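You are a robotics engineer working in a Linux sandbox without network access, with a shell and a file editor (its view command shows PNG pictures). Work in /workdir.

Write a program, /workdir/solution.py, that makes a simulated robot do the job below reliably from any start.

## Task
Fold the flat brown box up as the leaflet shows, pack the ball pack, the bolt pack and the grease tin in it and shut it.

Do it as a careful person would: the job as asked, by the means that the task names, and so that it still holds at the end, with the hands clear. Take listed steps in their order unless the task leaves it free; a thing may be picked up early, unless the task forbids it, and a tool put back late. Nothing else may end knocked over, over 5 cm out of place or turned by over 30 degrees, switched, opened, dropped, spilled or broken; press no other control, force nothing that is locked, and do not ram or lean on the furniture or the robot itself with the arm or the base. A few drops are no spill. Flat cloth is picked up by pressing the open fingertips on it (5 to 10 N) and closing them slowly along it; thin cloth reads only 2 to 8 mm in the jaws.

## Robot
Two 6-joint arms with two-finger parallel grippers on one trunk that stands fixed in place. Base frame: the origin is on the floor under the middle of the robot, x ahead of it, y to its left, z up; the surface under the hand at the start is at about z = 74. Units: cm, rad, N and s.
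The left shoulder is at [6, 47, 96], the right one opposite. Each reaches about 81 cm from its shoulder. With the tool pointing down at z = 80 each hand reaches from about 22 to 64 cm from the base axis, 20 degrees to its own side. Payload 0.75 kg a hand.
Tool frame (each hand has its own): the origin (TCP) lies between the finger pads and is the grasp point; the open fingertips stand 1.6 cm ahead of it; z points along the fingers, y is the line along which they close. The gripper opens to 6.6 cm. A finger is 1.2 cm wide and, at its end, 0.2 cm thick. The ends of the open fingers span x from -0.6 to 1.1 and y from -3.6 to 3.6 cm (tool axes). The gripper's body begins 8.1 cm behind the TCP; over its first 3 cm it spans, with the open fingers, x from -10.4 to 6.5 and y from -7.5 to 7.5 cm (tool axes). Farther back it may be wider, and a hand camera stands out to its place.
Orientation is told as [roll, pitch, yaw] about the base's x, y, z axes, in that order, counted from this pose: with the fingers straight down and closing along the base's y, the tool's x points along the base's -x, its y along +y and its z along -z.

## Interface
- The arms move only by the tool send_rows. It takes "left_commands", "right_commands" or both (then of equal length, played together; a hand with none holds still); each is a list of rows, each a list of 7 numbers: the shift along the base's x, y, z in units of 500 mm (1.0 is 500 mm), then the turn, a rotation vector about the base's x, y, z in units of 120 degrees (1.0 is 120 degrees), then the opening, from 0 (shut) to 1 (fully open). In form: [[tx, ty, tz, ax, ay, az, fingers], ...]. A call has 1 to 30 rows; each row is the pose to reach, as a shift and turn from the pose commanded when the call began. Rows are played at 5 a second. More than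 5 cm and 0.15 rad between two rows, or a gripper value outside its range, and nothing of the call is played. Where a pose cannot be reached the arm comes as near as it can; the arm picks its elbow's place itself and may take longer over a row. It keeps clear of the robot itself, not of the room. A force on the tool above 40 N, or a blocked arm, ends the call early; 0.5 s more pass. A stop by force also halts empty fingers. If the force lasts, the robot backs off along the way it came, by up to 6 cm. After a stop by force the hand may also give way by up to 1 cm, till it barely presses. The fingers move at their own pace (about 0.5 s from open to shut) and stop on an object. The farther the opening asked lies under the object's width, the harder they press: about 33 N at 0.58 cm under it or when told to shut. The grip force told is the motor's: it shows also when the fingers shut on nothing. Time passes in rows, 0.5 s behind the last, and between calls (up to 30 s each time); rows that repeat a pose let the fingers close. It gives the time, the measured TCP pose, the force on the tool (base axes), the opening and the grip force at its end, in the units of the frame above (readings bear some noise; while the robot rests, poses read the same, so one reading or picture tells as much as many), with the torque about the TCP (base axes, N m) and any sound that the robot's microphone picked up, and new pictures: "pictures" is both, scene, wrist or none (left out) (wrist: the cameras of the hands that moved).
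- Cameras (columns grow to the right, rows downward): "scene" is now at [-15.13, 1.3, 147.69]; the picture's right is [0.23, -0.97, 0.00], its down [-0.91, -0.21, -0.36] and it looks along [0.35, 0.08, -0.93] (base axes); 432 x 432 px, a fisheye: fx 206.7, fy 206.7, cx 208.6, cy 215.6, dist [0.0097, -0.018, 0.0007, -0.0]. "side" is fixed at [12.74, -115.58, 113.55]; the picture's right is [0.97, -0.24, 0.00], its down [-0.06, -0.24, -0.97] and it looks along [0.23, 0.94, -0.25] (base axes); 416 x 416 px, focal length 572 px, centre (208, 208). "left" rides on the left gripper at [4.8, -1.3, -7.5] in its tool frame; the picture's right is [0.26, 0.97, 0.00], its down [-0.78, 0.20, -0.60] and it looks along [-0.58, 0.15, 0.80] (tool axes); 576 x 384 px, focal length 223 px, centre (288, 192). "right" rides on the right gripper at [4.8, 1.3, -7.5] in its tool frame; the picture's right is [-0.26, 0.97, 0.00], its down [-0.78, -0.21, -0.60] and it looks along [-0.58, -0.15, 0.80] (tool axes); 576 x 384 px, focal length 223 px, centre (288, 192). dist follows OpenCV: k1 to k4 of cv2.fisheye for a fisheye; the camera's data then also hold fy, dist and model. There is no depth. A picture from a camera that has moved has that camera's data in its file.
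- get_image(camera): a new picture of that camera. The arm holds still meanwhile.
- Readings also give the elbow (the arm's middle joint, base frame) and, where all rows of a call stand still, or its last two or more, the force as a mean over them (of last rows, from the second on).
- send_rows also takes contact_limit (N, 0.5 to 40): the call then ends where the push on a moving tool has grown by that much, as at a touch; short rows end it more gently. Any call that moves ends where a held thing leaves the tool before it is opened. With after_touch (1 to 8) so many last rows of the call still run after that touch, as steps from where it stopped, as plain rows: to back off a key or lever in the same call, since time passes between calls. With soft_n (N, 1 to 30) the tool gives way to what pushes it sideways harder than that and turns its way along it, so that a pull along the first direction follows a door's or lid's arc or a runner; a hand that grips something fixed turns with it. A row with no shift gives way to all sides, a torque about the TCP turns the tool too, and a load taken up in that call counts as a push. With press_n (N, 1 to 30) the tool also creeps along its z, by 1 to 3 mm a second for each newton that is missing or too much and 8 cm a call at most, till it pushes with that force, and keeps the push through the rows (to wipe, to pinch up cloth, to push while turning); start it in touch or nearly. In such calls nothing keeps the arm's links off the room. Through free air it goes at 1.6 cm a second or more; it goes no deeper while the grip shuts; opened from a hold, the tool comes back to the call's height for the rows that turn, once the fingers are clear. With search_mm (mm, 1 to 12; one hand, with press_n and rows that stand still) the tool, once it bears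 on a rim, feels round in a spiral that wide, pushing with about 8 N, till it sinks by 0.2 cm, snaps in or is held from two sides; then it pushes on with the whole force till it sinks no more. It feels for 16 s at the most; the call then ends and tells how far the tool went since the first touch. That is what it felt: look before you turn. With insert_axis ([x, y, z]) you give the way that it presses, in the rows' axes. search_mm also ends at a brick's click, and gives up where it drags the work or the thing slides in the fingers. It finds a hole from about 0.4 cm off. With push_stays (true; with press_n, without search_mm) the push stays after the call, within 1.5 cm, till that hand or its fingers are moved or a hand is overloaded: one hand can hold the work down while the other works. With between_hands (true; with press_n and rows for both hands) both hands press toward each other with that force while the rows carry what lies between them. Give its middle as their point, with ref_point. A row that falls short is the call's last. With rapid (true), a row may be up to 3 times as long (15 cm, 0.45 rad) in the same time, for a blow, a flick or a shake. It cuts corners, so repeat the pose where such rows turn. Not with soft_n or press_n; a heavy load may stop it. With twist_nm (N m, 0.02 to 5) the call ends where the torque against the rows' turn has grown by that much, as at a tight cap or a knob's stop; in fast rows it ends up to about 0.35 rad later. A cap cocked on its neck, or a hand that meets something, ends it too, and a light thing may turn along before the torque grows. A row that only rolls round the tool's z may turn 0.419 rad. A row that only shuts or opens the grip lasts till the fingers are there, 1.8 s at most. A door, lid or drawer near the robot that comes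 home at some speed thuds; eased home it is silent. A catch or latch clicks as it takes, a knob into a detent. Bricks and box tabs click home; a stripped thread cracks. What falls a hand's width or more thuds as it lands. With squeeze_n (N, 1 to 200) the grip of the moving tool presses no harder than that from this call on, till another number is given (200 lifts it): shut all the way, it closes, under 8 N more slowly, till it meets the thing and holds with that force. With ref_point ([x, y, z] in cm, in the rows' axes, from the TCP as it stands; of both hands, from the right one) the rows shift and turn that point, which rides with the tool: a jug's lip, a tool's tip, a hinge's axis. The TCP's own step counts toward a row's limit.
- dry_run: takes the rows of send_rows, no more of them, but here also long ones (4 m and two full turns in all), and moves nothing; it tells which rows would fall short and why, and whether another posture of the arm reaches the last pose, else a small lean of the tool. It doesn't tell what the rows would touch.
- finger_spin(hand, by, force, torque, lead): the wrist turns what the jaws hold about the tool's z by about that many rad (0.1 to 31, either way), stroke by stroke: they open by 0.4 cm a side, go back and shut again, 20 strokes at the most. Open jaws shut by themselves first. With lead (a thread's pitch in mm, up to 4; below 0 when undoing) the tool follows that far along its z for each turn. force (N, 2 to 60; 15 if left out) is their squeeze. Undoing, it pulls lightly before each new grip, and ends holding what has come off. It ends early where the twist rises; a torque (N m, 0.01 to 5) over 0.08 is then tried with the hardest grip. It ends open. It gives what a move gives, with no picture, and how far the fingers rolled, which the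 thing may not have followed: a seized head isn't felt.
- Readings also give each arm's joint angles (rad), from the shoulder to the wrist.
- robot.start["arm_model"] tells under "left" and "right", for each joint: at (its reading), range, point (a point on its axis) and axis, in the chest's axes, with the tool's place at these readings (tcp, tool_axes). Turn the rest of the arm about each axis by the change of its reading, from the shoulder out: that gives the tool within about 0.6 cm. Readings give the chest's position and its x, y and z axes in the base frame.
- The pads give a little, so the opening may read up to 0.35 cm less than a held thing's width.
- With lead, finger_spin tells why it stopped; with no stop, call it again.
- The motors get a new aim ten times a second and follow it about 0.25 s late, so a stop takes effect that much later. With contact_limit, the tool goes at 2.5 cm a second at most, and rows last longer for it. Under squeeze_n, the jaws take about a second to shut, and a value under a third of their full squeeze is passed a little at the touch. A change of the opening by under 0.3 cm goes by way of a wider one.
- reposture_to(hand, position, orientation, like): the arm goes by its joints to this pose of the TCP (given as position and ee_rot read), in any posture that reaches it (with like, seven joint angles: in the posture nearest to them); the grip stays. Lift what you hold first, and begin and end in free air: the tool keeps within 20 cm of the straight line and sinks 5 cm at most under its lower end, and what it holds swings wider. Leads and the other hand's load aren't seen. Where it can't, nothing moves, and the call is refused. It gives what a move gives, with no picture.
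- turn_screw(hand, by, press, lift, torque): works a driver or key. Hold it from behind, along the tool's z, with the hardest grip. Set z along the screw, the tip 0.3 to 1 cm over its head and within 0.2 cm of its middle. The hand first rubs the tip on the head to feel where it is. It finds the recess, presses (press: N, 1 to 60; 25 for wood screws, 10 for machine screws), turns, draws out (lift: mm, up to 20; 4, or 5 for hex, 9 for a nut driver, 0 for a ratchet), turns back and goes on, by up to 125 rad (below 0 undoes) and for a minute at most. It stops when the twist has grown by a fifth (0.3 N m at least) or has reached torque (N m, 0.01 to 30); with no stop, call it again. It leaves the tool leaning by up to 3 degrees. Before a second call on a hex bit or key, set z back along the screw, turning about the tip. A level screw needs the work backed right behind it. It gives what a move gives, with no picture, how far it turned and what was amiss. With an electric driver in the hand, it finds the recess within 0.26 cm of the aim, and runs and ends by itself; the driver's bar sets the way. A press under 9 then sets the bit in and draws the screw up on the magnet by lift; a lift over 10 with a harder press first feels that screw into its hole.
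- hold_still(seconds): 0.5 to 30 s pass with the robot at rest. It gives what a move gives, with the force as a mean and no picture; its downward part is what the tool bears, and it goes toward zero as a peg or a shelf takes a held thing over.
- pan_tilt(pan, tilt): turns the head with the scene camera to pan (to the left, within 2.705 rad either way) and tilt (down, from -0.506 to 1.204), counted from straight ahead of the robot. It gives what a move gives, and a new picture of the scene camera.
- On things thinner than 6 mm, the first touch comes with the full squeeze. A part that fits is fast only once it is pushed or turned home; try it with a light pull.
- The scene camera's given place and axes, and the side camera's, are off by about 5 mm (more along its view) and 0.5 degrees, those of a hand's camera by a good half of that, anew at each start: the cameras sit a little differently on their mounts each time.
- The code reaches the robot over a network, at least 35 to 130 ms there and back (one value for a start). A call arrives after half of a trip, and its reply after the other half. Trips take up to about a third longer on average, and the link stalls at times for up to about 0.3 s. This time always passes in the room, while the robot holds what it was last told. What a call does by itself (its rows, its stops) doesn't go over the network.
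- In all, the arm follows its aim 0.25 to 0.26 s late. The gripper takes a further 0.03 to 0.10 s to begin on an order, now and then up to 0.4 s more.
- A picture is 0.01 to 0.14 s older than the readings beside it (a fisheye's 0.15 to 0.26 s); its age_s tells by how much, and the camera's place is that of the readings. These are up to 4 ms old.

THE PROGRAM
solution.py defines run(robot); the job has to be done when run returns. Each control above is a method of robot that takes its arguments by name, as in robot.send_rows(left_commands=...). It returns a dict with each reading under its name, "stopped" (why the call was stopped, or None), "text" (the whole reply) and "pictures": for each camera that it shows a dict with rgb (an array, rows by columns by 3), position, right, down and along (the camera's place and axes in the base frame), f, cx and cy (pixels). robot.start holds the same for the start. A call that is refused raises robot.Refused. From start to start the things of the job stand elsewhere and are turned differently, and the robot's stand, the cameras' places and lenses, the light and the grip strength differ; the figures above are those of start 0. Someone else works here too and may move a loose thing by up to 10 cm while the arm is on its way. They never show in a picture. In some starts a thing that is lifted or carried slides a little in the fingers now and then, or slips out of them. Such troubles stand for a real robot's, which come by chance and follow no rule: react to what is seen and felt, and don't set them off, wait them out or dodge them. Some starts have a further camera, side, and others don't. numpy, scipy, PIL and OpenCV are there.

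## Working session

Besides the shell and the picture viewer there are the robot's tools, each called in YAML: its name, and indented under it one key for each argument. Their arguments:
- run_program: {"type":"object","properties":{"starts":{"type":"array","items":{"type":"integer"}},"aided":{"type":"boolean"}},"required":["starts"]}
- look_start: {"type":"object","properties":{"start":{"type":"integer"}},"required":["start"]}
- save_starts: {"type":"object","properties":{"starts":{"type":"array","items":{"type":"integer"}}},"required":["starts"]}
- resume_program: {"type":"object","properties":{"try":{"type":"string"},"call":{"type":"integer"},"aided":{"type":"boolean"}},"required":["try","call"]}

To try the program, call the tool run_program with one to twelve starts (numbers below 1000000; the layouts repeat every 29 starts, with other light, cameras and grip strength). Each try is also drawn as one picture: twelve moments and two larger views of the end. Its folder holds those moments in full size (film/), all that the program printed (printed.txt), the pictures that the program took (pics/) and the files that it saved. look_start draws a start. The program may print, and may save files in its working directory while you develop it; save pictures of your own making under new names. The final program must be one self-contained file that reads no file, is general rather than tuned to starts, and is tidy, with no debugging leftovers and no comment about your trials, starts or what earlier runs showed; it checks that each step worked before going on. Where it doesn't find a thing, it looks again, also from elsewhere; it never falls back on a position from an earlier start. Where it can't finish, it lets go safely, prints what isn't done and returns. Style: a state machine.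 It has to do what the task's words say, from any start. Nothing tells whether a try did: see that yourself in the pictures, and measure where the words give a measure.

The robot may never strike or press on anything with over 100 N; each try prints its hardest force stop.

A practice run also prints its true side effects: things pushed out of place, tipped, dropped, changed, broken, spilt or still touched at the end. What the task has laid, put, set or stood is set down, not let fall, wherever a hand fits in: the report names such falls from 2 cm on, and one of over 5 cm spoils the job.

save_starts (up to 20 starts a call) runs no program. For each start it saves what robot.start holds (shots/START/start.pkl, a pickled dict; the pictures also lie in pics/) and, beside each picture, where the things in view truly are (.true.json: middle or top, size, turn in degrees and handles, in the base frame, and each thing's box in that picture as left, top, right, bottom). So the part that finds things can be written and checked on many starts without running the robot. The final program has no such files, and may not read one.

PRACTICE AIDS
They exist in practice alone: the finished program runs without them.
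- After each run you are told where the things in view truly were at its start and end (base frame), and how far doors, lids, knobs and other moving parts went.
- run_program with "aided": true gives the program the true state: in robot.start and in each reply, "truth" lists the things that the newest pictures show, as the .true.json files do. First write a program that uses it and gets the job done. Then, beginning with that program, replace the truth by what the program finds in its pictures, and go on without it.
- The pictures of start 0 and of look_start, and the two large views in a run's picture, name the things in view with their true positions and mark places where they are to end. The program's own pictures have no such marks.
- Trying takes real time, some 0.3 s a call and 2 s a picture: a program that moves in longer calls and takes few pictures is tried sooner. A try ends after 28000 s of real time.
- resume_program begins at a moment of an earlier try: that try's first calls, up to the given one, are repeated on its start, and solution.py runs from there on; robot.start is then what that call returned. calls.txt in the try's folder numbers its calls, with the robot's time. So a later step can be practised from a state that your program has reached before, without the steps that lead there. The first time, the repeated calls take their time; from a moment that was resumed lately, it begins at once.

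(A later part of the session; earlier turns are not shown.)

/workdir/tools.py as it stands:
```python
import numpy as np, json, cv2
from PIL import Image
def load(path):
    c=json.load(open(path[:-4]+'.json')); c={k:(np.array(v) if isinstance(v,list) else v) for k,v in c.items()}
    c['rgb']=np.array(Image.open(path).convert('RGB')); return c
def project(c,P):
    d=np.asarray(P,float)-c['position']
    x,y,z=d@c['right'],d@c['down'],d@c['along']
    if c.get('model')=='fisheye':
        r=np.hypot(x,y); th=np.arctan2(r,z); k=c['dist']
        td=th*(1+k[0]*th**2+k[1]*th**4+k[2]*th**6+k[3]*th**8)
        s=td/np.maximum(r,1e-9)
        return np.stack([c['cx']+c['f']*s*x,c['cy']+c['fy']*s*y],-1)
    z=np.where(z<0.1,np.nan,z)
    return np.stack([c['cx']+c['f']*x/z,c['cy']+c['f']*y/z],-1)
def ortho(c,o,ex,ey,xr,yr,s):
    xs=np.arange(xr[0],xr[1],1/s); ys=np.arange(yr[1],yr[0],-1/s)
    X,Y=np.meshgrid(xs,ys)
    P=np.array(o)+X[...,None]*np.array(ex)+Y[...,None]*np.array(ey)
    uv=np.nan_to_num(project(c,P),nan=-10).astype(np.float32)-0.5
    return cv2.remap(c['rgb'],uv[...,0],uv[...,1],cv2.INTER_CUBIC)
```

View /workdir/v/o.png

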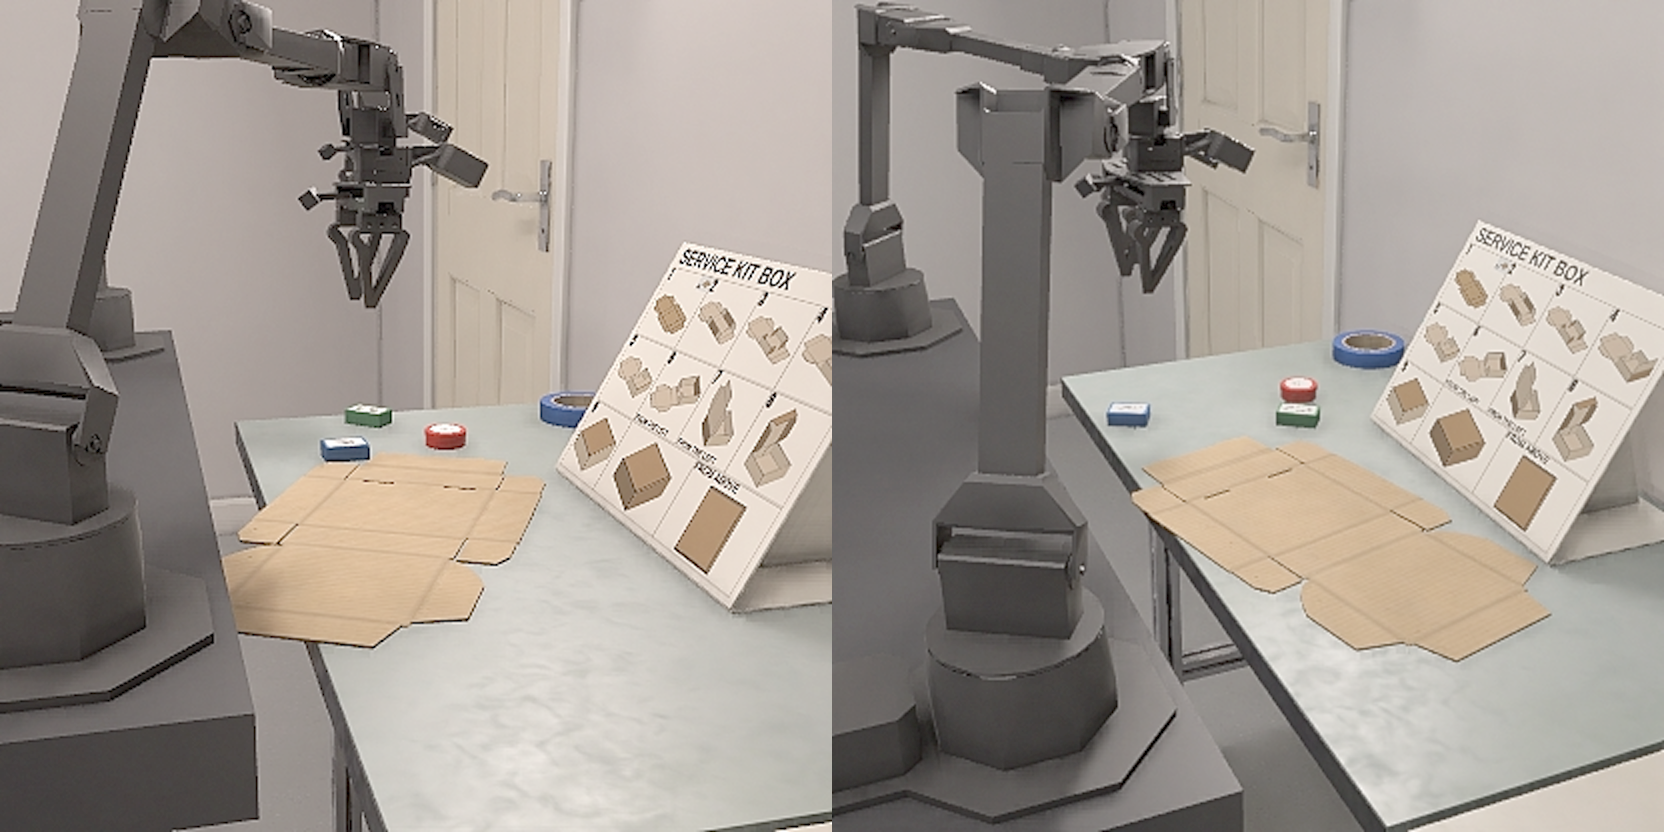

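```bash
cd /workdir; mkdir -p dev; cat > dev/base.py <<'E'
import numpy as np, json
from scipy.spatial.transform import Rotation as Rot
HANDS=('left','right')
DOWN=np.diag([-1.,1.,-1.])
A=np.array
def unit(v): v=A(v,float); return v/np.linalg.norm(v)
def tool(z,y):
    z=unit(z); y=A(y,float); y=unit(y-(y@z)*z); return np.column_stack([np.cross(y,z),y,z])
def rot(axis,deg): return Rot.from_rotvec(unit(axis)*np.radians(deg)).as_matrix()
LOG=open('log.txt','a')
def log(*a): print(*a,file=LOG,flush=True)
def f2(v,n=2): return '['+' '.join(f'{x:.{n}f}' for x in v)+']'
SHORT={'back wall':'back','right back ear':'Rbe','left back ear':'Lbe','right front ear':'Rfe','left front ear':'Lfe','right side':'Rs','left side':'Ls','lid':'lid','right lid wing':'Rw','left lid wing':'Lw','front wall':'front','wall top':'top','inner wall':'inner','lid flap':'flap'}
class Rig:
    def __init__(s,robot,saved=None):
        s.robot=robot; s.n=0; s.truth={}; s.O=np.zeros(3); s.B=np.eye(3)
        s.take(robot.start)
        s.cmd={h:(s.pos(h),s.ori(h),min(1,s.r[h+'_grip_width']/6.6)) for h in HANDS}
        if saved:
            s.cmd={h:(A(c[0]),Rot.from_rotvec(c[1]).as_matrix(),c[2]) for h,c in saved['cmd'].items()}
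            s.n=saved['n']; s.O=A(saved['O']); s.B=A(saved['B'])
    def pos(s,h): return A(s.r[h+'_position'])
    def ori(s,h): return Rot.from_euler('xyz',s.r[h+'_ee_rot']).as_matrix()@DOWN
    def take(s,r):
        if 'left_position' in r: s.r=r
        if r.get('truth'):
            out=[]
            for t in r['truth']:
                n=t['name'].replace('flat brown box ',''); s.truth[n]=t
                if n in SHORT and abs(t['now'])>0.9: out.append(f"{SHORT[n]}={t['now']:.0f}")
                if n=='flat brown box': out.insert(0,f"box{t['centre']} yaw{t['yaw']} tilt{t['tilt']}")
            if r.get('pictures'): log('   T',' '.join(out))
    def frame(s):
        t=s.truth['flat brown box']; s.O=A([*t['centre'][:2],74.]); s.B=rot([0,0,1],t['yaw']-180)
    def dump(s):
        with open('state.txt','a') as f: print(json.dumps({'n':s.n,'O':s.O.tolist(),'B':s.B.tolist(),'cmd':{h:(c[0].tolist(),Rot.from_matrix(c[1]).as_rotvec().tolist(),c[2]) for h,c in s.cmd.items()}}),file=f)
    def look(s,cam):
        r=s.robot.get_image(camera=cam); s.n+=1; log(s.n,'look',cam); s.take(r); s.dump(); return r['pictures'][cam]
    def head(s,pan,tilt):
        r=s.robot.pan_tilt(pan=pan,tilt=tilt); s.n+=1; log(s.n,'head'); s.take(r); s.dump(); return r['pictures']['scene']
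    def wait(s,t):
        r=s.robot.hold_still(seconds=t); s.n+=1; s.take(r); s.report(HANDS,'wait'); s.dump()
    def W(s,tip,R=None,g=None):
        """box-frame fingertip -> waypoint"""
        return (s.O+s.B@A(tip,float),None if R is None else s.B@R,g)
    def tip(s,h): return s.B.T@(s.pos(h)+1.6*s.ori(h)[:,2]-s.O)
    def ctip(s,h): return s.B.T@(s.cmd[h][0]+1.6*s.cmd[h][1][:,2]-s.O)
    def report(s,hs,tag):
        o=f"{s.n} t={s.r['clock']:.1f} {tag}"
        for h in hs:
            e=np.degrees(Rot.from_matrix(s.B.T@s.ori(h)@s.cmd[h][1].T@s.B).as_rotvec())
            o+=f" | {h[0]} tip{f2(s.tip(h))} d{f2(s.tip(h)-s.ctip(h))} e{f2(e,1)} F{f2(s.B.T@A(s.r[h+'_ft_force']),0)} w{s.r[h+'_grip_width']:.2f}"
        log(o)
        for l in s.r['text'].split('\n'):
            if not l.startswith(('clock','left_','right_','chest','head','left joints','right joints','truth')): log('   !',l[:300])
    def go(s,left=None,right=None,step=3.,turn=0.13,settle=0,pics='none',tag='',**opt):
        ways={h:([w] if isinstance(w,tuple) else list(w)) for h,w in (('left',left),('right',right)) if w is not None}
        m=max(len(w) for w in ways.values())
        rows={h:[] for h in ways}
        cur={h:(s.cmd[h][0]+1.6*s.cmd[h][1][:,2],s.cmd[h][1],s.cmd[h][2]) for h in ways}
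        for k in range(m):
            seg={}; n=1
            for h,w in ways.items():
                p,R,g=w[min(k,len(w)-1)]; p0,R0,g0=cur[h]
                p=p0 if p is None else p; R=R0 if R is None else R; g=g0 if g is None else g
                rv=Rot.from_matrix(R@R0.T).as_rotvec(); seg[h]=(p0,R0,g0,p,rv,g); cur[h]=(p,R,g)
                n=max(n,int(np.ceil(np.linalg.norm(p-p0)/step-1e-6)),int(np.ceil(np.linalg.norm(rv)/turn-1e-6)))
            for h,(p0,R0,g0,p,rv,g) in seg.items():
                for i in range(1,n+1):
                    R=Rot.from_rotvec(rv*i/n).as_matrix()@R0
                    rows[h].append((p0+(p-p0)*i/n-1.6*R[:,2],R,g0+(g-g0)*i/n))
        for h in rows: rows[h]+=[rows[h][-1]]*settle
        N=len(rows[h])
        for a in range(0,N,30):
            args={}
            for h in rows:
                p0,R0,_=s.cmd[h]
                args[h+'_commands']=[[*((p-p0)/50),*(Rot.from_matrix(R@R0.T).as_rotvec()/(2*np.pi/3)),float(np.clip(g,0,1))] for p,R,g in rows[h][a:a+30]]
                args[h+'_commands']=[[float(x) for x in r] for r in args[h+'_commands']]
            last=a+30>=N
            r=s.robot.send_rows(**args,pictures=pics if last else 'none',**opt); s.n+=1
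            s.r=r
            for h in rows:
                c=rows[h][a:a+30][-1]
                s.cmd[h]=(s.pos(h),s.ori(h),c[2]) if r['stopped'] else c
            s.report(HANDS if len(rows)>1 else list(rows),tag); s.take(r); s.dump()
            if r['stopped']: log('   STOP',r['stopped']); break
        return r
def lean(deg,az,ydir):
    """tool whose body leans by deg toward azimuth az (deg), closing along azimuth ydir"""
    a=np.radians(az); y=np.radians(ydir)
    return rot([-np.sin(a),np.cos(a),0],deg)@tool([0,0,-1],[np.cos(y),np.sin(y),0])
E
cat > dev/mk.py <<'E'
import sys,json
# mk.py exp.py [try call]
src=open('/workdir/dev/base.py').read()
saved=None
if len(sys.argv)>2:
    import glob
    d=glob.glob(f'/workdir/runs/{sys.argv[2]}*')[0]
    for l in open(d+'/state.txt'):
        j=json.loads(l)
        if j['n']==int(sys.argv[3]): saved=j
    assert saved
open('/workdir/solution.py','w').write(src+f'\nSAVED={saved!r}\n'+open(sys.argv[1]).read())
E
cat > dev/e1.py <<'E'
def run(robot):
    g=Rig(robot,SAVED); g.frame()
    W=g.W
    g.head(-0.1,1.0)
    Rl=lean(35,90,0)
    g.go(left=[W([0,4,12],Rl,1),W([0,4,3])],right=[W([8,-22,18],lean(20,-90,0),0)],settle=2,pics='both')
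    for z in [1.5,1,0.5,0,-0.5,-1]:
        g.go(left=W([0,4,z]),settle=2)
    Rr=lean(15,-90,0)
    g.go(right=[W([15.5,-5,10],Rr,0),W([15.5,-5,2.5])],settle=2,pics='both')
    for z in [1.5,1,0.5,0]:
        g.go(right=W([15.5,-5,z]),settle=2)
    g.look('side')
    for x in [14.5,14,13.5,13]:
        g.go(right=W([x,-5,0.2]),settle=2,pics='wrist' if x==13 else 'none')
    for a in [10,20,30,45,60,75,90]:
        t=np.radians(a); r=4.5
        g.go(right=W([8.85+r*np.cos(t),-5,0.2+r*np.sin(t)]),step=0.4,settle=1,pics='wrist')
    g.look('side')
    g.go(right=W([16,-5,8]),step=2,settle=1,pics='both')
    g.wait(5); g.look('scene')
E
python3 dev/mk.py dev/e1.py
```

```text
(no output)
```

run_program:
  starts: [10]
  aided: true

```text
start 10: the program ran to its end; ended at 41 s after 29 calls; force stops 0; side effects: kit box is still touched; picture: runs/003_start10/film.png
truly, at the start (base frame, cm): flat brown box middle [37.2, -9.1, 74.1], turned -178.0 degrees; ball pack middle [41.8, 13.8, 75.0], turned -167.0 degrees; flat brown box inside top [37.2, -9.2, 74.3], turned -178.0 degrees; bolt pack middle [51.6, 19.8, 75.0], turned 133.0 degrees; grease tin middle [34.9, 24.9, 75.0], turned 126.0 degrees; flat brown box right side middle [25.9, -9.4, 74.1], turned to -0.0 degrees (shut 90.0, open 0.0); flat brown box right front ear middle [25.7, 1.4, 74.1], turned to -0.0 degrees (shut 90.0, open 0.0); flat brown box front wall middle [36.9, 1.7, 74.1], turned to -0.0 degrees (shut 90.0, open 0.0); flat brown box wall top middle [36.9, 4.7, 74.1], turned to -0.0 degrees (shut 90.0, open 0.0); flat brown box inner wall middle [36.8, 7.7, 74.1], turned to -0.0 degrees (shut 90.0, open 0.0); flat brown box right back ear middle [26.2, -20.1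, 74.1], turned to 0.0 degrees (shut 90.0, open 0.0); flat brown box back wall middle [37.5, -19.9, 74.1], turned to -0.0 degrees (shut 90.0, open 0.0); flat brown box left side middle [48.6, -8.8, 74.1], turned to -0.0 degrees (shut 90.0, open 0.0); flat brown box left front ear middle [48.2, 2.0, 74.1], turned to -0.0 degrees (shut 90.0, open 0.0); masking tape middle [72.0, 24.0, 75.2], turned -90.0 degrees; flat brown box left back ear middle [48.8, -19.5, 74.1], turned to 0.0 degrees (shut 90.0, open 0.0)
truly, at the end (base frame, cm): flat brown box middle [37.1, -10.6, 74.1], turned 178.0 degrees; ball pack middle [41.8, 13.8, 75.0], turned -167.0 degrees; flat brown box inside top [37.1, -10.8, 74.3], turned 178.0 degrees; bolt pack middle [51.6, 19.8, 75.0], turned 133.0 degrees; grease tin middle [34.9, 24.9, 75.0], turned 126.0 degrees; flat brown box front wall middle [37.5, 0.2, 74.1], turned to 0.0 degrees (shut 90.0, open 0.0); flat brown box wall top middle [37.6, 3.2, 74.2], turned to -0.0 degrees (shut 90.0, open 0.0); flat brown box left side middle [48.4, -11.0, 74.2], turned to 0.3 degrees (shut 90.0, open 0.0); flat brown box inner wall middle [37.7, 6.2, 74.2], turned to -0.0 degrees (shut 90.0, open 0.0); flat brown box right side middle [25.8, -10.2, 74.1], turned to 0.0 degrees (shut 90.0, open 0.0); flat brown box right front ear middle [26.2, 0.5, 74.2], turned to 0.0 degrees (shut 90.0, open 0.0); flat brown box left back ear middle [48.0, -21.7, 74.2], turned to 0.2 degrees (shut 90.0, open 0.0); flat brown box left front ear middle [48.8, -0.2, 74.2], turned to 0.0 degrees (shut 90.0, open 0.0); flat brown box back wall middle [36.7, -21.4, 74.1], turned to 0.0 degrees (shut 90.0, open 0.0); leaflet middle [69.7, -19.0, 87.3], turned -90.0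 degrees; flat brown box right back ear middle [25.4, -21.0, 74.2], turned to 0.0 degrees (shut 90.0, open 0.0)
truly, parts that move: flat brown box right side turns from 90 (shut) to 0 (open) degrees: -0 at the start, -0 to -0 on the way, 0 at the end; flat brown box right front ear turns from 90 (shut) to 0 (open) degrees: -0 at the start, -0 to -0 on the way, 0 at the end; flat brown box front wall turns from 90 (shut) to 0 (open) degrees: -0 at the start, -0 to -0 on the way, 0 at the end; flat brown box wall top turns from 90 (shut) to 0 (open) degrees: -0 at the start, -0 to -0 on the way, -0 at the end; flat brown box inner wall turns from 90 (shut) to 0 (open) degrees: -0 at the start, -0 to -0 on the way, -0 at the end; flat brown box right back ear turns from 90 (shut) to 0 (open) degrees: 0 at the start, 0 to 0 on the way, 0 at the end; flat brown box back wall turns from 90 (shut) to 0 (open) degrees: -0 at the start, -0 to -0 on the way, 0 at the end; flat brown box left side turns from 90 (shut) to 0 (open) degrees: -0 at the start, -0 to 0.3 on the way, 0.3 at the end
```

```bash
cd /workdir; d=$(ls -d runs/* | tail -1); echo $d; cat $d/log.txt; ls $d/pics | grep png | tr '\n' ' '
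```

```text
runs/003_start10
   T box[37.2, -9.1, 74.1] yaw-178.0 tilt0
1 head
   T box[37.2, -9.1, 74.1] yaw-178.0 tilt0
2 t=5.8  | l tip[-0.00 4.19 3.16] d[-0.00 0.19 0.16] e[-0.3 1.1 -0.3] F[0 -0 2] w6.60 | r tip[7.81 -22.05 18.75] d[-0.19 -0.05 0.75] e[-0.9 -0.5 0.2] F[0 0 1] w0.02
   T box[37.2, -9.1, 74.1] yaw-178.0 tilt0
3 t=7.0  | l tip[-0.00 4.16 1.88] d[-0.00 0.16 0.38] e[-0.4 1.1 -0.2] F[-1 2 6] w6.60
4 t=8.1  | l tip[0.04 4.04 1.88] d[0.04 0.04 0.88] e[-0.9 1.0 -0.1] F[-2 5 10] w6.60
5 t=9.2  | l tip[0.08 3.96 1.87] d[0.08 -0.04 1.37] e[-1.3 1.2 0.0] F[-5 8 15] w6.60
6 t=10.4  | l tip[0.13 3.83 1.87] d[0.13 -0.17 1.87] e[-1.7 1.1 0.2] F[-4 10 18] w6.60
7 t=11.6  | l tip[0.32 3.54 1.89] d[0.32 -0.46 2.39] e[-2.4 0.9 0.3] F[-4 10 22] w6.60
8 t=12.7  | l tip[0.37 3.43 1.92] d[0.37 -0.57 2.92] e[-2.8 0.7 0.4] F[-6 11 24] w6.60
9 t=15.7  | r tip[15.23 -5.40 2.83] d[-0.27 -0.40 0.33] e[-1.4 -0.7 -0.6] F[-1 0 1] w0.02
   T box[37.6, -9.9, 74.1] yaw-178.0 tilt0
10 t=16.8  | r tip[15.21 -5.40 1.75] d[-0.29 -0.40 0.25] e[-1.4 -0.5 -0.6] F[-1 -1 2] w0.02
11 t=18.0  | r tip[15.23 -5.38 1.34] d[-0.27 -0.38 0.34] e[-1.4 -0.6 -0.5] F[-1 -0 2] w0.02
12 t=19.1  | r tip[15.22 -5.38 0.83] d[-0.28 -0.38 0.33] e[-1.4 -0.6 -0.5] F[-0 0 2] w0.02
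13 t=20.3  | r tip[15.21 -5.40 0.33] d[-0.29 -0.40 0.33] e[-1.4 -0.5 -0.7] F[-0 -0 2] w0.02
14 look side
   T box[37.6, -10.0, 74.1] yaw-178.0 tilt0
15 t=21.4  | r tip[14.77 -5.63 0.17] d[0.27 -0.63 -0.03] e[-1.2 -0.9 -1.2] F[9 4 2] w0.02
16 t=22.6  | r tip[14.50 -5.83 0.16] d[0.50 -0.83 -0.04] e[-1.3 -1.2 -1.3] F[12 4 -1] w0.02
17 t=23.8  | r tip[14.28 -6.23 0.18] d[0.78 -1.23 -0.02] e[-1.4 -1.2 -1.6] F[12 3 1] w0.02
18 t=24.9  | r tip[14.01 -6.60 0.16] d[1.01 -1.60 -0.04] e[-1.5 -1.3 -1.9] F[14 3 -0] w0.02
   T box[37.3, -10.3, 74.1] yaw180.0 tilt0
19 t=26.3  | r tip[13.68 -6.84 0.18] d[0.40 -1.84 -0.80] e[-2.0 -0.4 -1.7] F[5 -1 -2] w0.02
   T box[37.1, -10.5, 74.1] yaw178.0 tilt0
20 t=27.4  | r tip[12.44 -5.56 0.69] d[-0.63 -0.56 -1.05] e[-2.0 0.3 -0.1] F[7 4 -2] w0.02
   T box[37.1, -10.5, 74.1] yaw178.0 tilt0
21 t=28.6  | r tip[12.26 -5.64 1.40] d[-0.48 -0.64 -1.05] e[-1.9 0.3 -0.3] F[7 3 -4] w0.02
   T box[37.1, -10.6, 74.1] yaw178.0 tilt0
22 t=29.9  | r tip[11.66 -5.70 2.39] d[-0.37 -0.70 -0.99] e[-1.9 0.4 -0.4] F[7 4 -3] w0.02
   T box[37.1, -10.6, 74.1] yaw178.0 tilt0
23 t=31.3  | r tip[10.69 -5.77 3.15] d[-0.41 -0.77 -0.95] e[-2.0 0.5 -0.3] F[8 4 -3] w0.02
   T box[37.1, -10.6, 74.1] yaw178.0 tilt0
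24 t=32.7  | r tip[9.68 -5.72 3.66] d[-0.34 -0.72 -0.89] e[-2.1 0.4 -0.4] F[7 4 -3] w0.02
   T box[37.1, -10.6, 74.1] yaw178.0 tilt0
25 t=34.0  | r tip[8.55 -5.75 3.86] d[-0.30 -0.75 -0.84] e[-2.1 0.3 -0.3] F[6 4 -2] w0.02
   T box[37.1, -10.6, 74.1] yaw178.0 tilt0
26 look side
   T box[37.1, -10.6, 74.1] yaw178.0 tilt0
27 t=35.6  | r tip[15.29 -5.19 7.95] d[-0.71 -0.19 -0.05] e[-1.5 -0.1 0.1] F[-9 -5 1] w0.02
   T box[37.1, -10.6, 74.1] yaw178.0 tilt0
28 t=41.2 wait | l tip[0.21 3.04 1.93] d[0.21 -0.96 2.93] e[-3.1 0.4 0.2] F[-4 7 22] w6.60 | r tip[15.37 -5.21 7.93] d[-0.63 -0.21 -0.07] e[-1.5 -0.1 0.1] F[-7 -4 1] w0.02
29 look scene
   T box[37.1, -10.6, 74.1] yaw178.0 tilt0
000_left.png 000_right.png 000_scene.png 000_side.png 001_scene.png 002_left.png 002_right.png 002_scene.png 010_right.png 010_scene.png 015_side.png 020_right.png 021_right.png 022_right.png 024_right.png 025_right.png 026_right.png 027_right.png 029_right.png 030_side.png 031_right.png 031_scene.png 034_scene.png 
```

```bash
cd /workdir; cat > sheet.py <<'E'
import sys,glob
from PIL import Image, ImageDraw
import numpy as np
# sheet.py run cols width name[:l,t,r,b] ...
d=glob.glob(f'/workdir/runs/{sys.argv[1]}*')[0]; cols=int(sys.argv[2]); w=int(sys.argv[3])
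ims=[]
for a in sys.argv[4:]:
    n,*c=a.split(':')
    for p in sorted(glob.glob(f'{d}/pics/{n}*.png') or glob.glob(f'{d}/{n}*.png')):
        im=Image.open(p).convert('RGB')
        if c: im=im.crop(tuple(map(int,c[0].split(','))))
        if 'left' in p or 'right' in p: im=im.rotate(180)
        im=im.resize((w,int(w*im.size[1]/im.size[0])),Image.LANCZOS)
        im=Image.fromarray((255*(np.array(im)/255.)**0.75).astype(np.uint8))
        ImageDraw.Draw(im).text((3,3),p.split('/')[-1][:-4],fill=(255,255,0)); ims.append(im)
rows=[ims[i:i+cols] for i in range(0,len(ims),cols)]
H=sum(max(i.size[1] for i in r) for r in rows); W=Image.new('RGB',(cols*w,H)); y=0
for r in rows:
    for k,i in enumerate(r): W.paste(i,(k*w,y))
    y+=max(i.size[1] for i in r)
W.save('/workdir/v/o.png')
E
python3 sheet.py 003 3 520 015_side 030_side 010_scene:110,120,330,320 020_right 022_right 026_right
```

```text
(no output)
```

View /workdir/v/o.png

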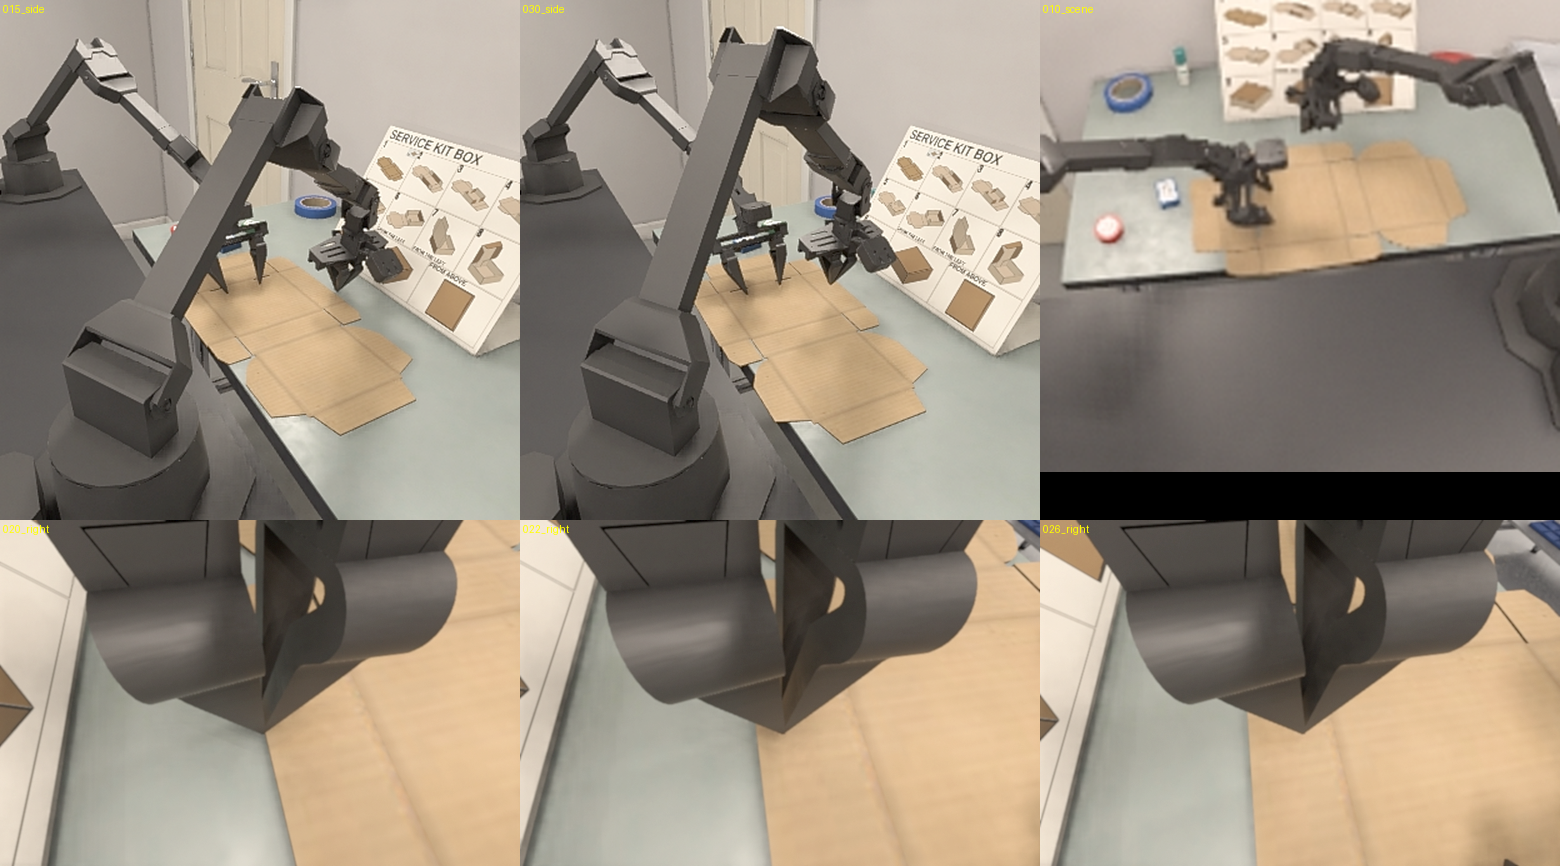

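```bash
cd /workdir; cat > dev/e2.py <<'E'
def run(robot):
    g=Rig(robot,SAVED)
    c=robot.start['pictures']['side']
    p=c['position']+32*c['along']+8*c['down']
    W=g.W
    R0=tool(c['down'],c['along'])
    g.go(right=[W([45,-45,105],None,1),W([35,-75,105],lean(0,0,45),1),W(p,R0,1)],settle=2)
    g.look('side')
    R1=tool(c['down'],c['right'])
    g.go(right=W(p,R1,1),settle=2); g.look('side')
    g.go(right=W(p,R1,0),settle=4); g.look('side')
    p2=c['position']+55*c['along']+13*c['down']
    g.go(right=W(p2,R1,1),settle=4); g.look('side')
    g.go(right=W(p2,R0,1),settle=4); g.look('side')
E
python3 dev/mk.py dev/e2.py
```

```text
(no output)
```

run_program:
  starts: [0]

```text
start 0: the program ran to its end; ended at 21 s after 11 calls; force stops 0; side effects: none; picture: runs/004_start0/film.png
truly, at the start (base frame, cm): flat brown box middle [39.0, -2.7, 74.1], turned 152.0 degrees; ball pack middle [36.6, 17.8, 75.0], turned -179.0 degrees; flat brown box inside top [38.9, -2.8, 74.3], turned 152.0 degrees; bolt pack middle [42.8, 33.5, 75.0], turned -44.0 degrees; grease tin middle [50.2, 20.5, 75.0], turned -164.0 degrees; flat brown box back wall middle [33.9, -12.2, 74.1], turned to -0.0 degrees (shut 90.0, open 0.0); flat brown box right back ear middle [24.0, -6.9, 74.1], turned to 0.0 degrees (shut 90.0, open 0.0); flat brown box right side middle [29.0, 2.6, 74.1], turned to -0.0 degrees (shut 90.0, open 0.0); flat brown box left back ear middle [44.0, -17.5, 74.1], turned to 0.0 degrees (shut 90.0, open 0.0); flat brown box lid middle [29.1, -21.3, 74.1], turned to -0.0 degrees (shut 90.0, open 0.0); flat brown box left side middle [49.0, -8.0, 74.1], turned to -0.0 degrees (shut 90.0, open 0.0); flat brown box right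 lid wing middle [19.9, -16.8, 74.1], turned to 0.0 degrees (shut 90.0, open 0.0); flat brown box left lid wing middle [38.0, -26.4, 74.1], turned to 0.0 degrees (shut 90.0, open 0.0); flat brown box front wall middle [44.1, 6.9, 74.1], turned to -0.0 degrees (shut 90.0, open 0.0); flat brown box right front ear middle [34.1, 12.1, 74.1], turned to -0.0 degrees (shut 90.0, open 0.0); flat brown box wall top middle [45.5, 9.5, 74.1], turned to -0.0 degrees (shut 90.0, open 0.0)
truly, at the end (base frame, cm): flat brown box middle [39.0, -2.7, 74.1], turned 152.0 degrees; ball pack middle [36.6, 17.8, 75.0], turned -179.0 degrees; flat brown box inside top [38.9, -2.8, 74.3], turned 152.0 degrees; bolt pack middle [42.8, 33.5, 75.0], turned -44.0 degrees; grease tin middle [50.2, 20.5, 75.0], turned -164.0 degrees; green t-shirt middle [30.2, -86.9, 78.1]; flat brown box inner wall middle [46.9, 12.1, 74.1], turned to -0.0 degrees (shut 90.0, open 0.0); flat brown box right front ear middle [34.1, 12.1, 74.1], turned to -0.0 degrees (shut 90.0, open 0.0); flat brown box wall top middle [45.5, 9.5, 74.1], turned to -0.0 degrees (shut 90.0, open 0.0); flat brown box lid flap middle [24.5, -30.0, 74.1], turned to 0.0 degrees (shut 90.0, open 0.0); flat brown box front wall middle [44.1, 6.9, 74.1], turned to -0.0 degrees (shut 90.0, open 0.0); masking tape middle [72.0, 29.0, 75.2], turned -90.0 degrees; glue stick middle [75.0, 16.0, 78.8], turned -90.0 degrees; flat brown box left lid wing middle [38.0, -26.4, 74.1], turned to 0.0 degrees (shut 90.0, open 0.0)
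truly, parts that move: flat brown box back wall turns from 90 (shut) to 0 (open) degrees: -0 at the start, -0 to -0 on the way, -0 at the end; flat brown box right back ear turns from 90 (shut) to 0 (open) degrees: 0 at the start, 0 to 0 on the way, 0 at the end; flat brown box right side turns from 90 (shut) to 0 (open) degrees: -0 at the start, -0 to -0 on the way, -0 at the end; flat brown box left back ear turns from 90 (shut) to 0 (open) degrees: 0 at the start, 0 to 0 on the way, 0 at the end; flat brown box lid turns from 90 (shut) to 0 (open) degrees: -0 at the start, -0 to -0 on the way, -0 at the end; flat brown box left side turns from 90 (shut) to 0 (open) degrees: -0 at the start, -0 to -0 on the way, -0 at the end; flat brown box right lid wing turns from 90 (shut) to 0 (open) degrees: 0 at the start, 0 to 0 on the way, 0 at the end; flat brown box left lid wing turns from 90 (shut) to 0 (open) degrees: 0 at the start, 0 to 0 on the way, 0 at the end
```

```bash
cd /workdir; d=$(ls -d runs/* | tail -1); echo $d; cat $d/log.txt; ls $d/pics | grep png | tr '\n' ' '; python3 - <<'E'
from tools import *
import glob,json
from scipy.spatial.transform import Rotation as Rot
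d=sorted(glob.glob('runs/*'))[-1]
ps=sorted(glob.glob(d+'/pics/*side.png'))[1:]
ims=[]
for k,p in enumerate(ps):
    c=load(p); D=32 if k<3 else 55; h=8 if k<3 else 13
    o=c['position']+D*c['along']+h*c['down']
    s=30 if k<3 else 22
    xr=(-9,9) if k<3 else (-13,14); yr=(-2,17) if k<3 else (-2,24)
    im=ortho(c,o,c['right'],-c['down'],xr,yr,s)
    im=(255*(im/255.)**0.55).astype(np.uint8)
    for x in range(xr[0],xr[1]):
        for y in range(yr[0],yr[1]): cv2.circle(im,(int((x-xr[0])*s),int((yr[1]-y)*s)),2 if x%5==0 and y%5==0 else 1,(255,0,0),-1)
    ims.append(im)
W=Image.new('RGB',(1620,1150)); 
for k,im in enumerate(ims): W.paste(Image.fromarray(im),(k*540,0) if k<3 else ((k-3)*600,575))
W.save('v/o.png')
E
```

```text
runs/004_start0
1 t=6.6  | r tip[24.22 -83.75 99.98] d[0.18 0.10 0.06] e[2.4 -0.3 -0.2] F[4 -5 1] w6.60
2 t=8.0  | r tip[19.77 -87.23 98.19] d[0.12 0.16 0.31] e[2.1 -0.7 -0.0] F[2 -3 2] w6.60
3 look side
4 t=11.7  | r tip[19.60 -87.30 97.80] d[-0.05 0.10 -0.08] e[0.4 -0.3 0.3] F[1 -5 1] w6.60
5 look side
6 t=13.8  | r tip[19.55 -87.24 97.80] d[-0.10 0.15 -0.08] e[0.5 -0.1 0.2] F[1 -4 0] w0.00
7 look side
8 t=17.0  | r tip[24.55 -66.59 87.83] d[-0.12 0.36 0.50] e[-0.4 -0.1 0.2] F[3 -3 0] w6.60
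9 look side
10 t=21.1  | r tip[24.37 -66.36 87.88] d[-0.30 0.59 0.54] e[1.5 -0.2 -0.3] F[-3 2 -1] w6.60
11 look side
000_left.png 000_right.png 000_scene.png 000_side.png 004_side.png 007_side.png 009_side.png 012_side.png 014_side.png 
```

View /workdir/v/o.png

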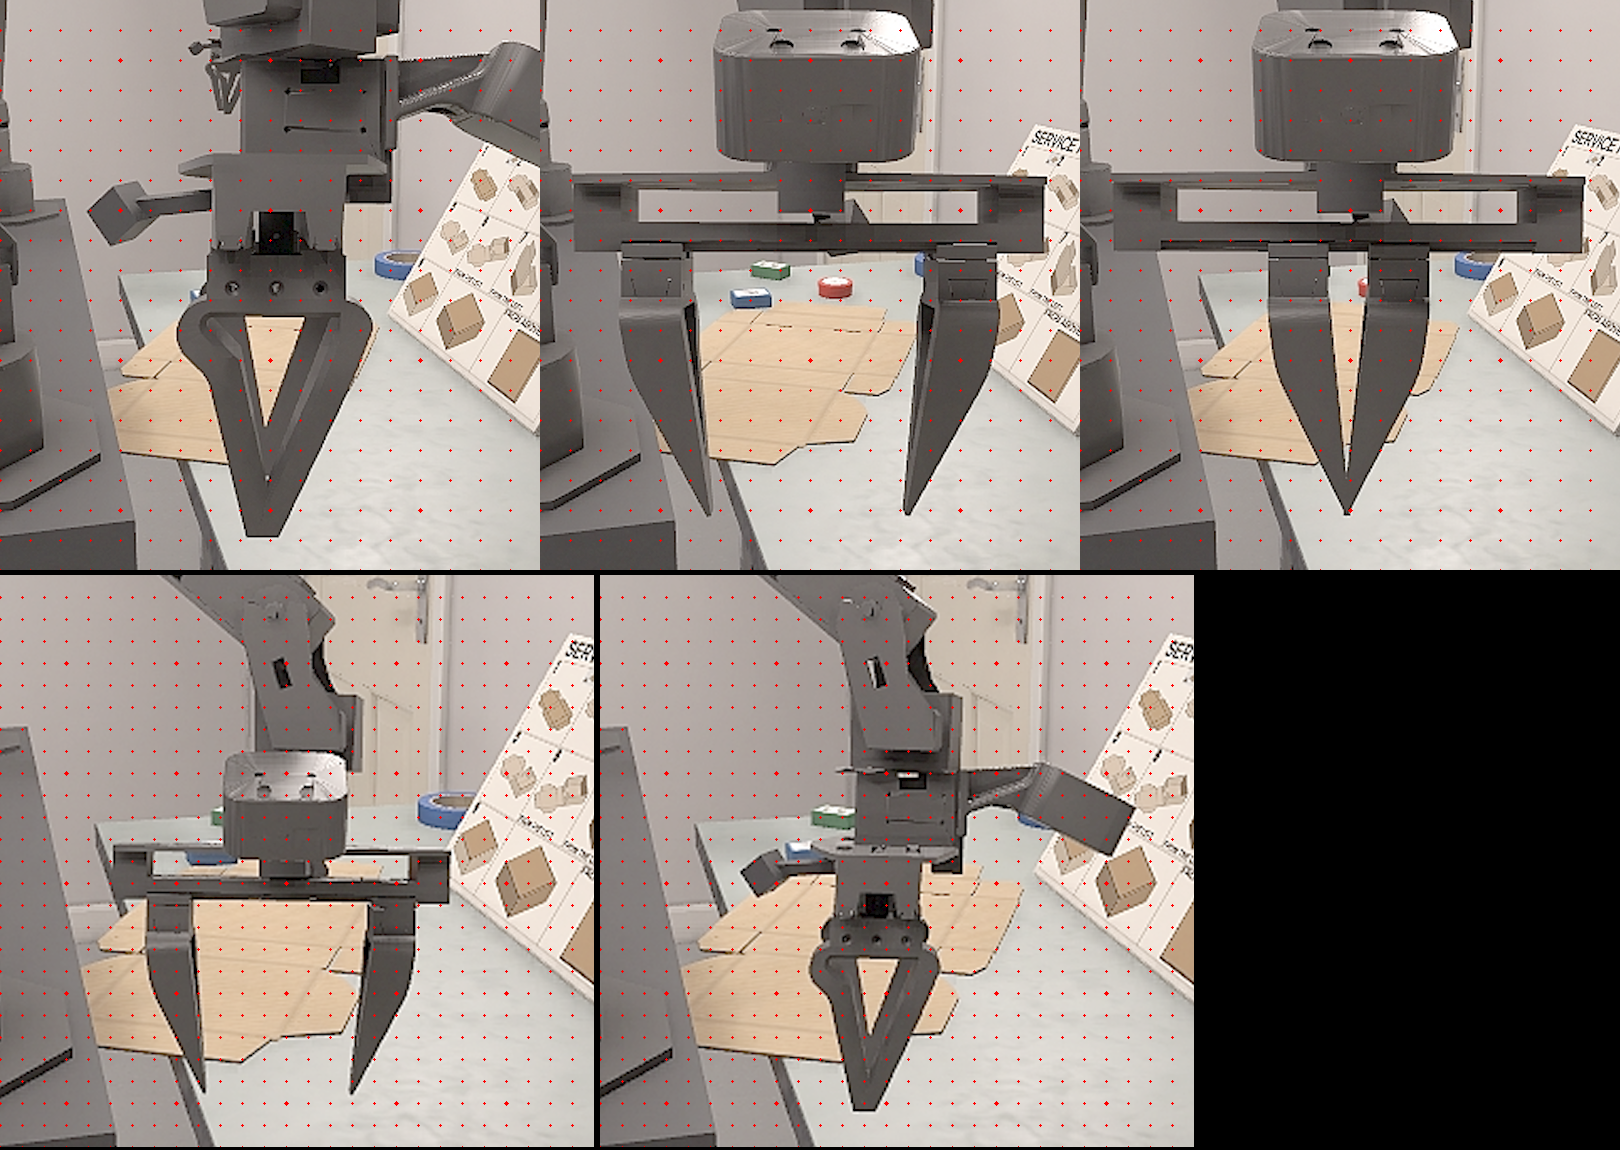

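```bash
cd /workdir; cat >> dev/base.py <<'E'
def low(p,R,g=1.0):
    """mid-tip position that puts the lower finger's tip at p"""
    y=R[:,1]*(1 if R[2,1]>0 else -1)
    return A(p,float)+3.3*g*y-0.4*R[:,0]
E
cat > dev/e3.py <<'E'
def run(robot):
    g=Rig(robot,SAVED); g.frame()
    W=g.W
    g.head(-0.1,1.0)
    Rl=lean(30,90,0)
    Rr=lean(52,-90,90)
    g.go(left=[W([2,2,12],Rl,1),W([2,2,3])],right=[W(low([12.5,-16,10],Rr),Rr,1),W(low([12.5,-16,2.5],Rr))],settle=2,pics='wrist')
    g.go(left=W([2,2,0.0]),step=1,settle=1)
    for z in [1.5,1,0.5,0,-0.5]:
        g.go(right=W(low([12.5,-15.5,z],Rr)),settle=1)
    g.look('right')
    for y in [-14,-13,-12,-11]:
        g.go(right=W(low([12.5,y,-0.3],Rr)),step=0.5,settle=1,pics='wrist')
    for z in [1,2,3.5]:
        g.go(right=W(low([12.5,-11,z],Rr)),step=0.5,settle=1,pics='wrist')
    g.look('side')
E
python3 dev/mk.py dev/e3.py
```

```text
(no output)
```

run_program:
  starts: [10]
  aided: true

```text
start 10: the program ran to its end; ended at 21 s after 17 calls; force stops 0; side effects: kit box is still touched; kit box left back ear is still touched; picture: runs/005_start10/film.png
truly, at the start (base frame, cm): flat brown box middle [37.2, -9.1, 74.1], turned -178.0 degrees; ball pack middle [41.8, 13.8, 75.0], turned -167.0 degrees; flat brown box inside top [37.2, -9.2, 74.3], turned -178.0 degrees; bolt pack middle [51.6, 19.8, 75.0], turned 133.0 degrees; grease tin middle [34.9, 24.9, 75.0], turned 126.0 degrees; flat brown box right side middle [25.9, -9.4, 74.1], turned to -0.0 degrees (shut 90.0, open 0.0); flat brown box right front ear middle [25.7, 1.4, 74.1], turned to -0.0 degrees (shut 90.0, open 0.0); flat brown box front wall middle [36.9, 1.7, 74.1], turned to -0.0 degrees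 (shut 90.0, open 0.0); flat brown box wall top middle [36.9, 4.7, 74.1], turned to -0.0 degrees (shut 90.0, open 0.0); flat brown box inner wall middle [36.8, 7.7, 74.1], turned to -0.0 degrees (shut 90.0, open 0.0); flat brown box right back ear middle [26.2, -20.1, 74.1], turned to 0.0 degrees (shut 90.0, open 0.0); flat brown box back wall middle [37.5, -19.9, 74.1], turned to -0.0 degrees (shut 90.0, open 0.0); flat brown box left side middle [48.6, -8.8, 74.1], turned to -0.0 degrees (shut 90.0, open 0.0); flat brown box left front ear middle [48.2, 2.0, 74.1], turned to -0.0 degrees (shut 90.0, open 0.0); masking tape middle [72.0, 24.0, 75.2], turned -90.0 degrees; flat brown box left back ear middle [48.8, -19.5, 74.1], turned to 0.0 degrees (shut 90.0, open 0.0)
truly, at the end (base frame, cm): flat brown box middle [37.7, -9.5, 74.1], turned -177.0 degrees; ball pack middle [41.8, 13.8, 75.0], turned -167.0 degrees; flat brown box inside top [37.7, -9.7, 74.3], turned -177.0 degrees; bolt pack middle [51.6, 19.8, 75.0], turned 133.0 degrees; grease tin middle [34.9, 24.9, 75.0], turned 126.0 degrees; flat brown box left back ear middle [49.5, -19.4, 75.4], turned to 24.5 degrees (shut 90.0, open 0.0); flat brown box front wall middle [37.1, 1.3, 74.2], turned to 0.0 degrees (shut 90.0, open 0.0); flat brown box left side middle [49.0, -8.9, 74.2], turned to 0.1 degrees (shut 90.0, open 0.0); flat brown box left lid wing middle [49.0, -30.4, 74.2], turned to -0.0 degrees (shut 90.0, open 0.0); flat brown box right side middle [26.4, -10.1, 74.2], turned to 0.1 degrees (shut 90.0, open 0.0); flat brown box left front ear middle [48.4, 1.8, 74.2], turned to 0.0 degrees (shut 90.0, open 0.0); flat brown box back wall middle [38.2, -20.3, 74.1], turned to 0.0 degrees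 (shut 90.0, open 0.0); flat brown box inner wall middle [36.8, 7.2, 74.2], turned to -0.0 degrees (shut 90.0, open 0.0); flat brown box right front ear middle [25.8, 0.6, 74.2], turned to 0.0 degrees (shut 90.0, open 0.0); flat brown box lid middle [38.8, -30.6, 74.2], turned to -0.0 degrees (shut 90.0, open 0.0); leaflet middle [69.7, -19.0, 87.3], turned -90.0 degrees
truly, parts that move: flat brown box right side turns from 90 (shut) to 0 (open) degrees: -0 at the start, -0 to 0.1 on the way, 0.1 at the end; flat brown box right front ear turns from 90 (shut) to 0 (open) degrees: -0 at the start, -0 to -0 on the way, 0 at the end; flat brown box front wall turns from 90 (shut) to 0 (open) degrees: -0 at the start, -0 to -0 on the way, 0 at the end; flat brown box wall top turns from 90 (shut) to 0 (open) degrees: -0 at the start, -0 to -0 on the way, -0 at the end; flat brown box inner wall turns from 90 (shut) to 0 (open) degrees: -0 at the start, -0 to -0 on the way, -0 at the end; flat brown box right back ear turns from 90 (shut) to 0 (open) degrees: 0 at the start, 0 to 0 on the way, 0 at the end; flat brown box back wall turns from 90 (shut) to 0 (open) degrees: -0 at the start, -0 to -0 on the way, 0 at the end; flat brown box left side turns from 90 (shut) to 0 (open) degrees: -0 at the start, -0 to 0.1 on the way, 0.1 at the end
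```

```bash
cd /workdir; d=$(ls -d runs/* | tail -1); echo $d; cat $d/log.txt; ls $d/pics | grep png | tr '\n' ' '
```

```text
runs/005_start10
   T box[37.2, -9.1, 74.1] yaw-178.0 tilt0
1 head
   T box[37.2, -9.1, 74.1] yaw-178.0 tilt0
2 t=5.8  | l tip[1.93 2.17 3.12] d[-0.07 0.17 0.12] e[-0.4 1.1 -0.4] F[-0 -0 2] w6.60 | r tip[12.14 -14.03 5.39] d[-0.76 -0.06 0.29] e[0.8 1.2 -0.4] F[-5 -0 2] w6.61
   T box[37.2, -9.1, 74.1] yaw-178.0 tilt0
3 t=7.2  | l tip[2.17 1.77 1.79] d[0.17 -0.23 1.79] e[-1.8 0.8 -0.1] F[-3 6 15] w6.60
4 t=8.1  | r tip[12.32 -13.84 4.36] d[-0.58 -0.37 0.26] e[0.8 1.2 -0.8] F[-3 -1 2] w6.61
5 t=9.1  | r tip[12.26 -13.84 3.87] d[-0.64 -0.37 0.27] e[0.8 1.2 -0.7] F[-5 -0 2] w6.61
6 t=10.0  | r tip[12.29 -13.82 3.40] d[-0.61 -0.35 0.30] e[0.8 1.1 -0.7] F[-4 -1 2] w6.61
7 t=11.0  | r tip[12.29 -13.78 3.14] d[-0.61 -0.31 0.54] e[1.0 1.0 -0.7] F[-6 -2 6] w6.56
8 t=11.9  | r tip[12.43 -13.72 3.06] d[-0.47 -0.25 0.96] e[1.3 1.0 -0.8] F[-9 -4 10] w6.50
9 look right
   T box[37.5, -9.6, 74.1] yaw-178.0 tilt0
10 t=13.5  | r tip[12.57 -13.63 3.05] d[-0.33 -1.67 0.75] e[1.3 1.4 -1.5] F[-12 -10 14] w6.47
   T box[37.5, -9.6, 74.1] yaw-178.0 tilt0
11 t=14.7  | r tip[13.18 -13.23 3.08] d[0.28 -2.26 0.78] e[1.1 0.9 -2.6] F[-11 -13 17] w6.51
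   T box[37.5, -9.6, 74.1] yaw-178.0 tilt0
12 t=15.9  | r tip[13.58 -12.61 3.07] d[0.68 -2.64 0.77] e[0.9 0.7 -3.2] F[-7 -11 11] w6.54
   T box[37.5, -9.6, 74.1] yaw-178.0 tilt0
13 t=17.0  | r tip[13.95 -12.30 3.08] d[1.05 -3.33 0.78] e[0.7 0.4 -3.7] F[-9 -14 13] w6.55
   T box[37.6, -9.6, 74.1] yaw-177.0 tilt0
14 t=18.4  | r tip[13.98 -12.26 3.09] d[1.08 -3.29 -0.51] e[0.2 0.8 -4.0] F[3 -8 -0] w6.60
   T box[37.6, -9.5, 74.1] yaw-177.0 tilt0
15 t=19.6  | r tip[13.99 -12.14 3.73] d[1.09 -3.17 -0.87] e[-0.1 0.8 -3.9] F[6 -7 -4] w6.60
   T box[37.7, -9.5, 74.1] yaw-177.0 tilt0 Lbe=6
16 t=20.9  | r tip[13.98 -11.63 5.56] d[1.08 -2.66 -0.54] e[0.2 0.6 -3.4] F[6 -5 -1] w6.60
   T box[37.7, -9.5, 74.1] yaw-177.0 tilt0 Lbe=24
17 look side
   T box[37.7, -9.5, 74.1] yaw-177.0 tilt0 Lbe=24
000_left.png 000_right.png 000_scene.png 000_side.png 001_scene.png 002_left.png 002_right.png 010_right.png 011_right.png 013_right.png 014_right.png 015_right.png 016_right.png 017_right.png 019_right.png 020_side.png 
```

```bash
cd /workdir; python3 sheet.py 005 3 520 010_right 011_right 015_right 017_right 019_right 020_side:200,100,400,300
```

```text
(no output)
```

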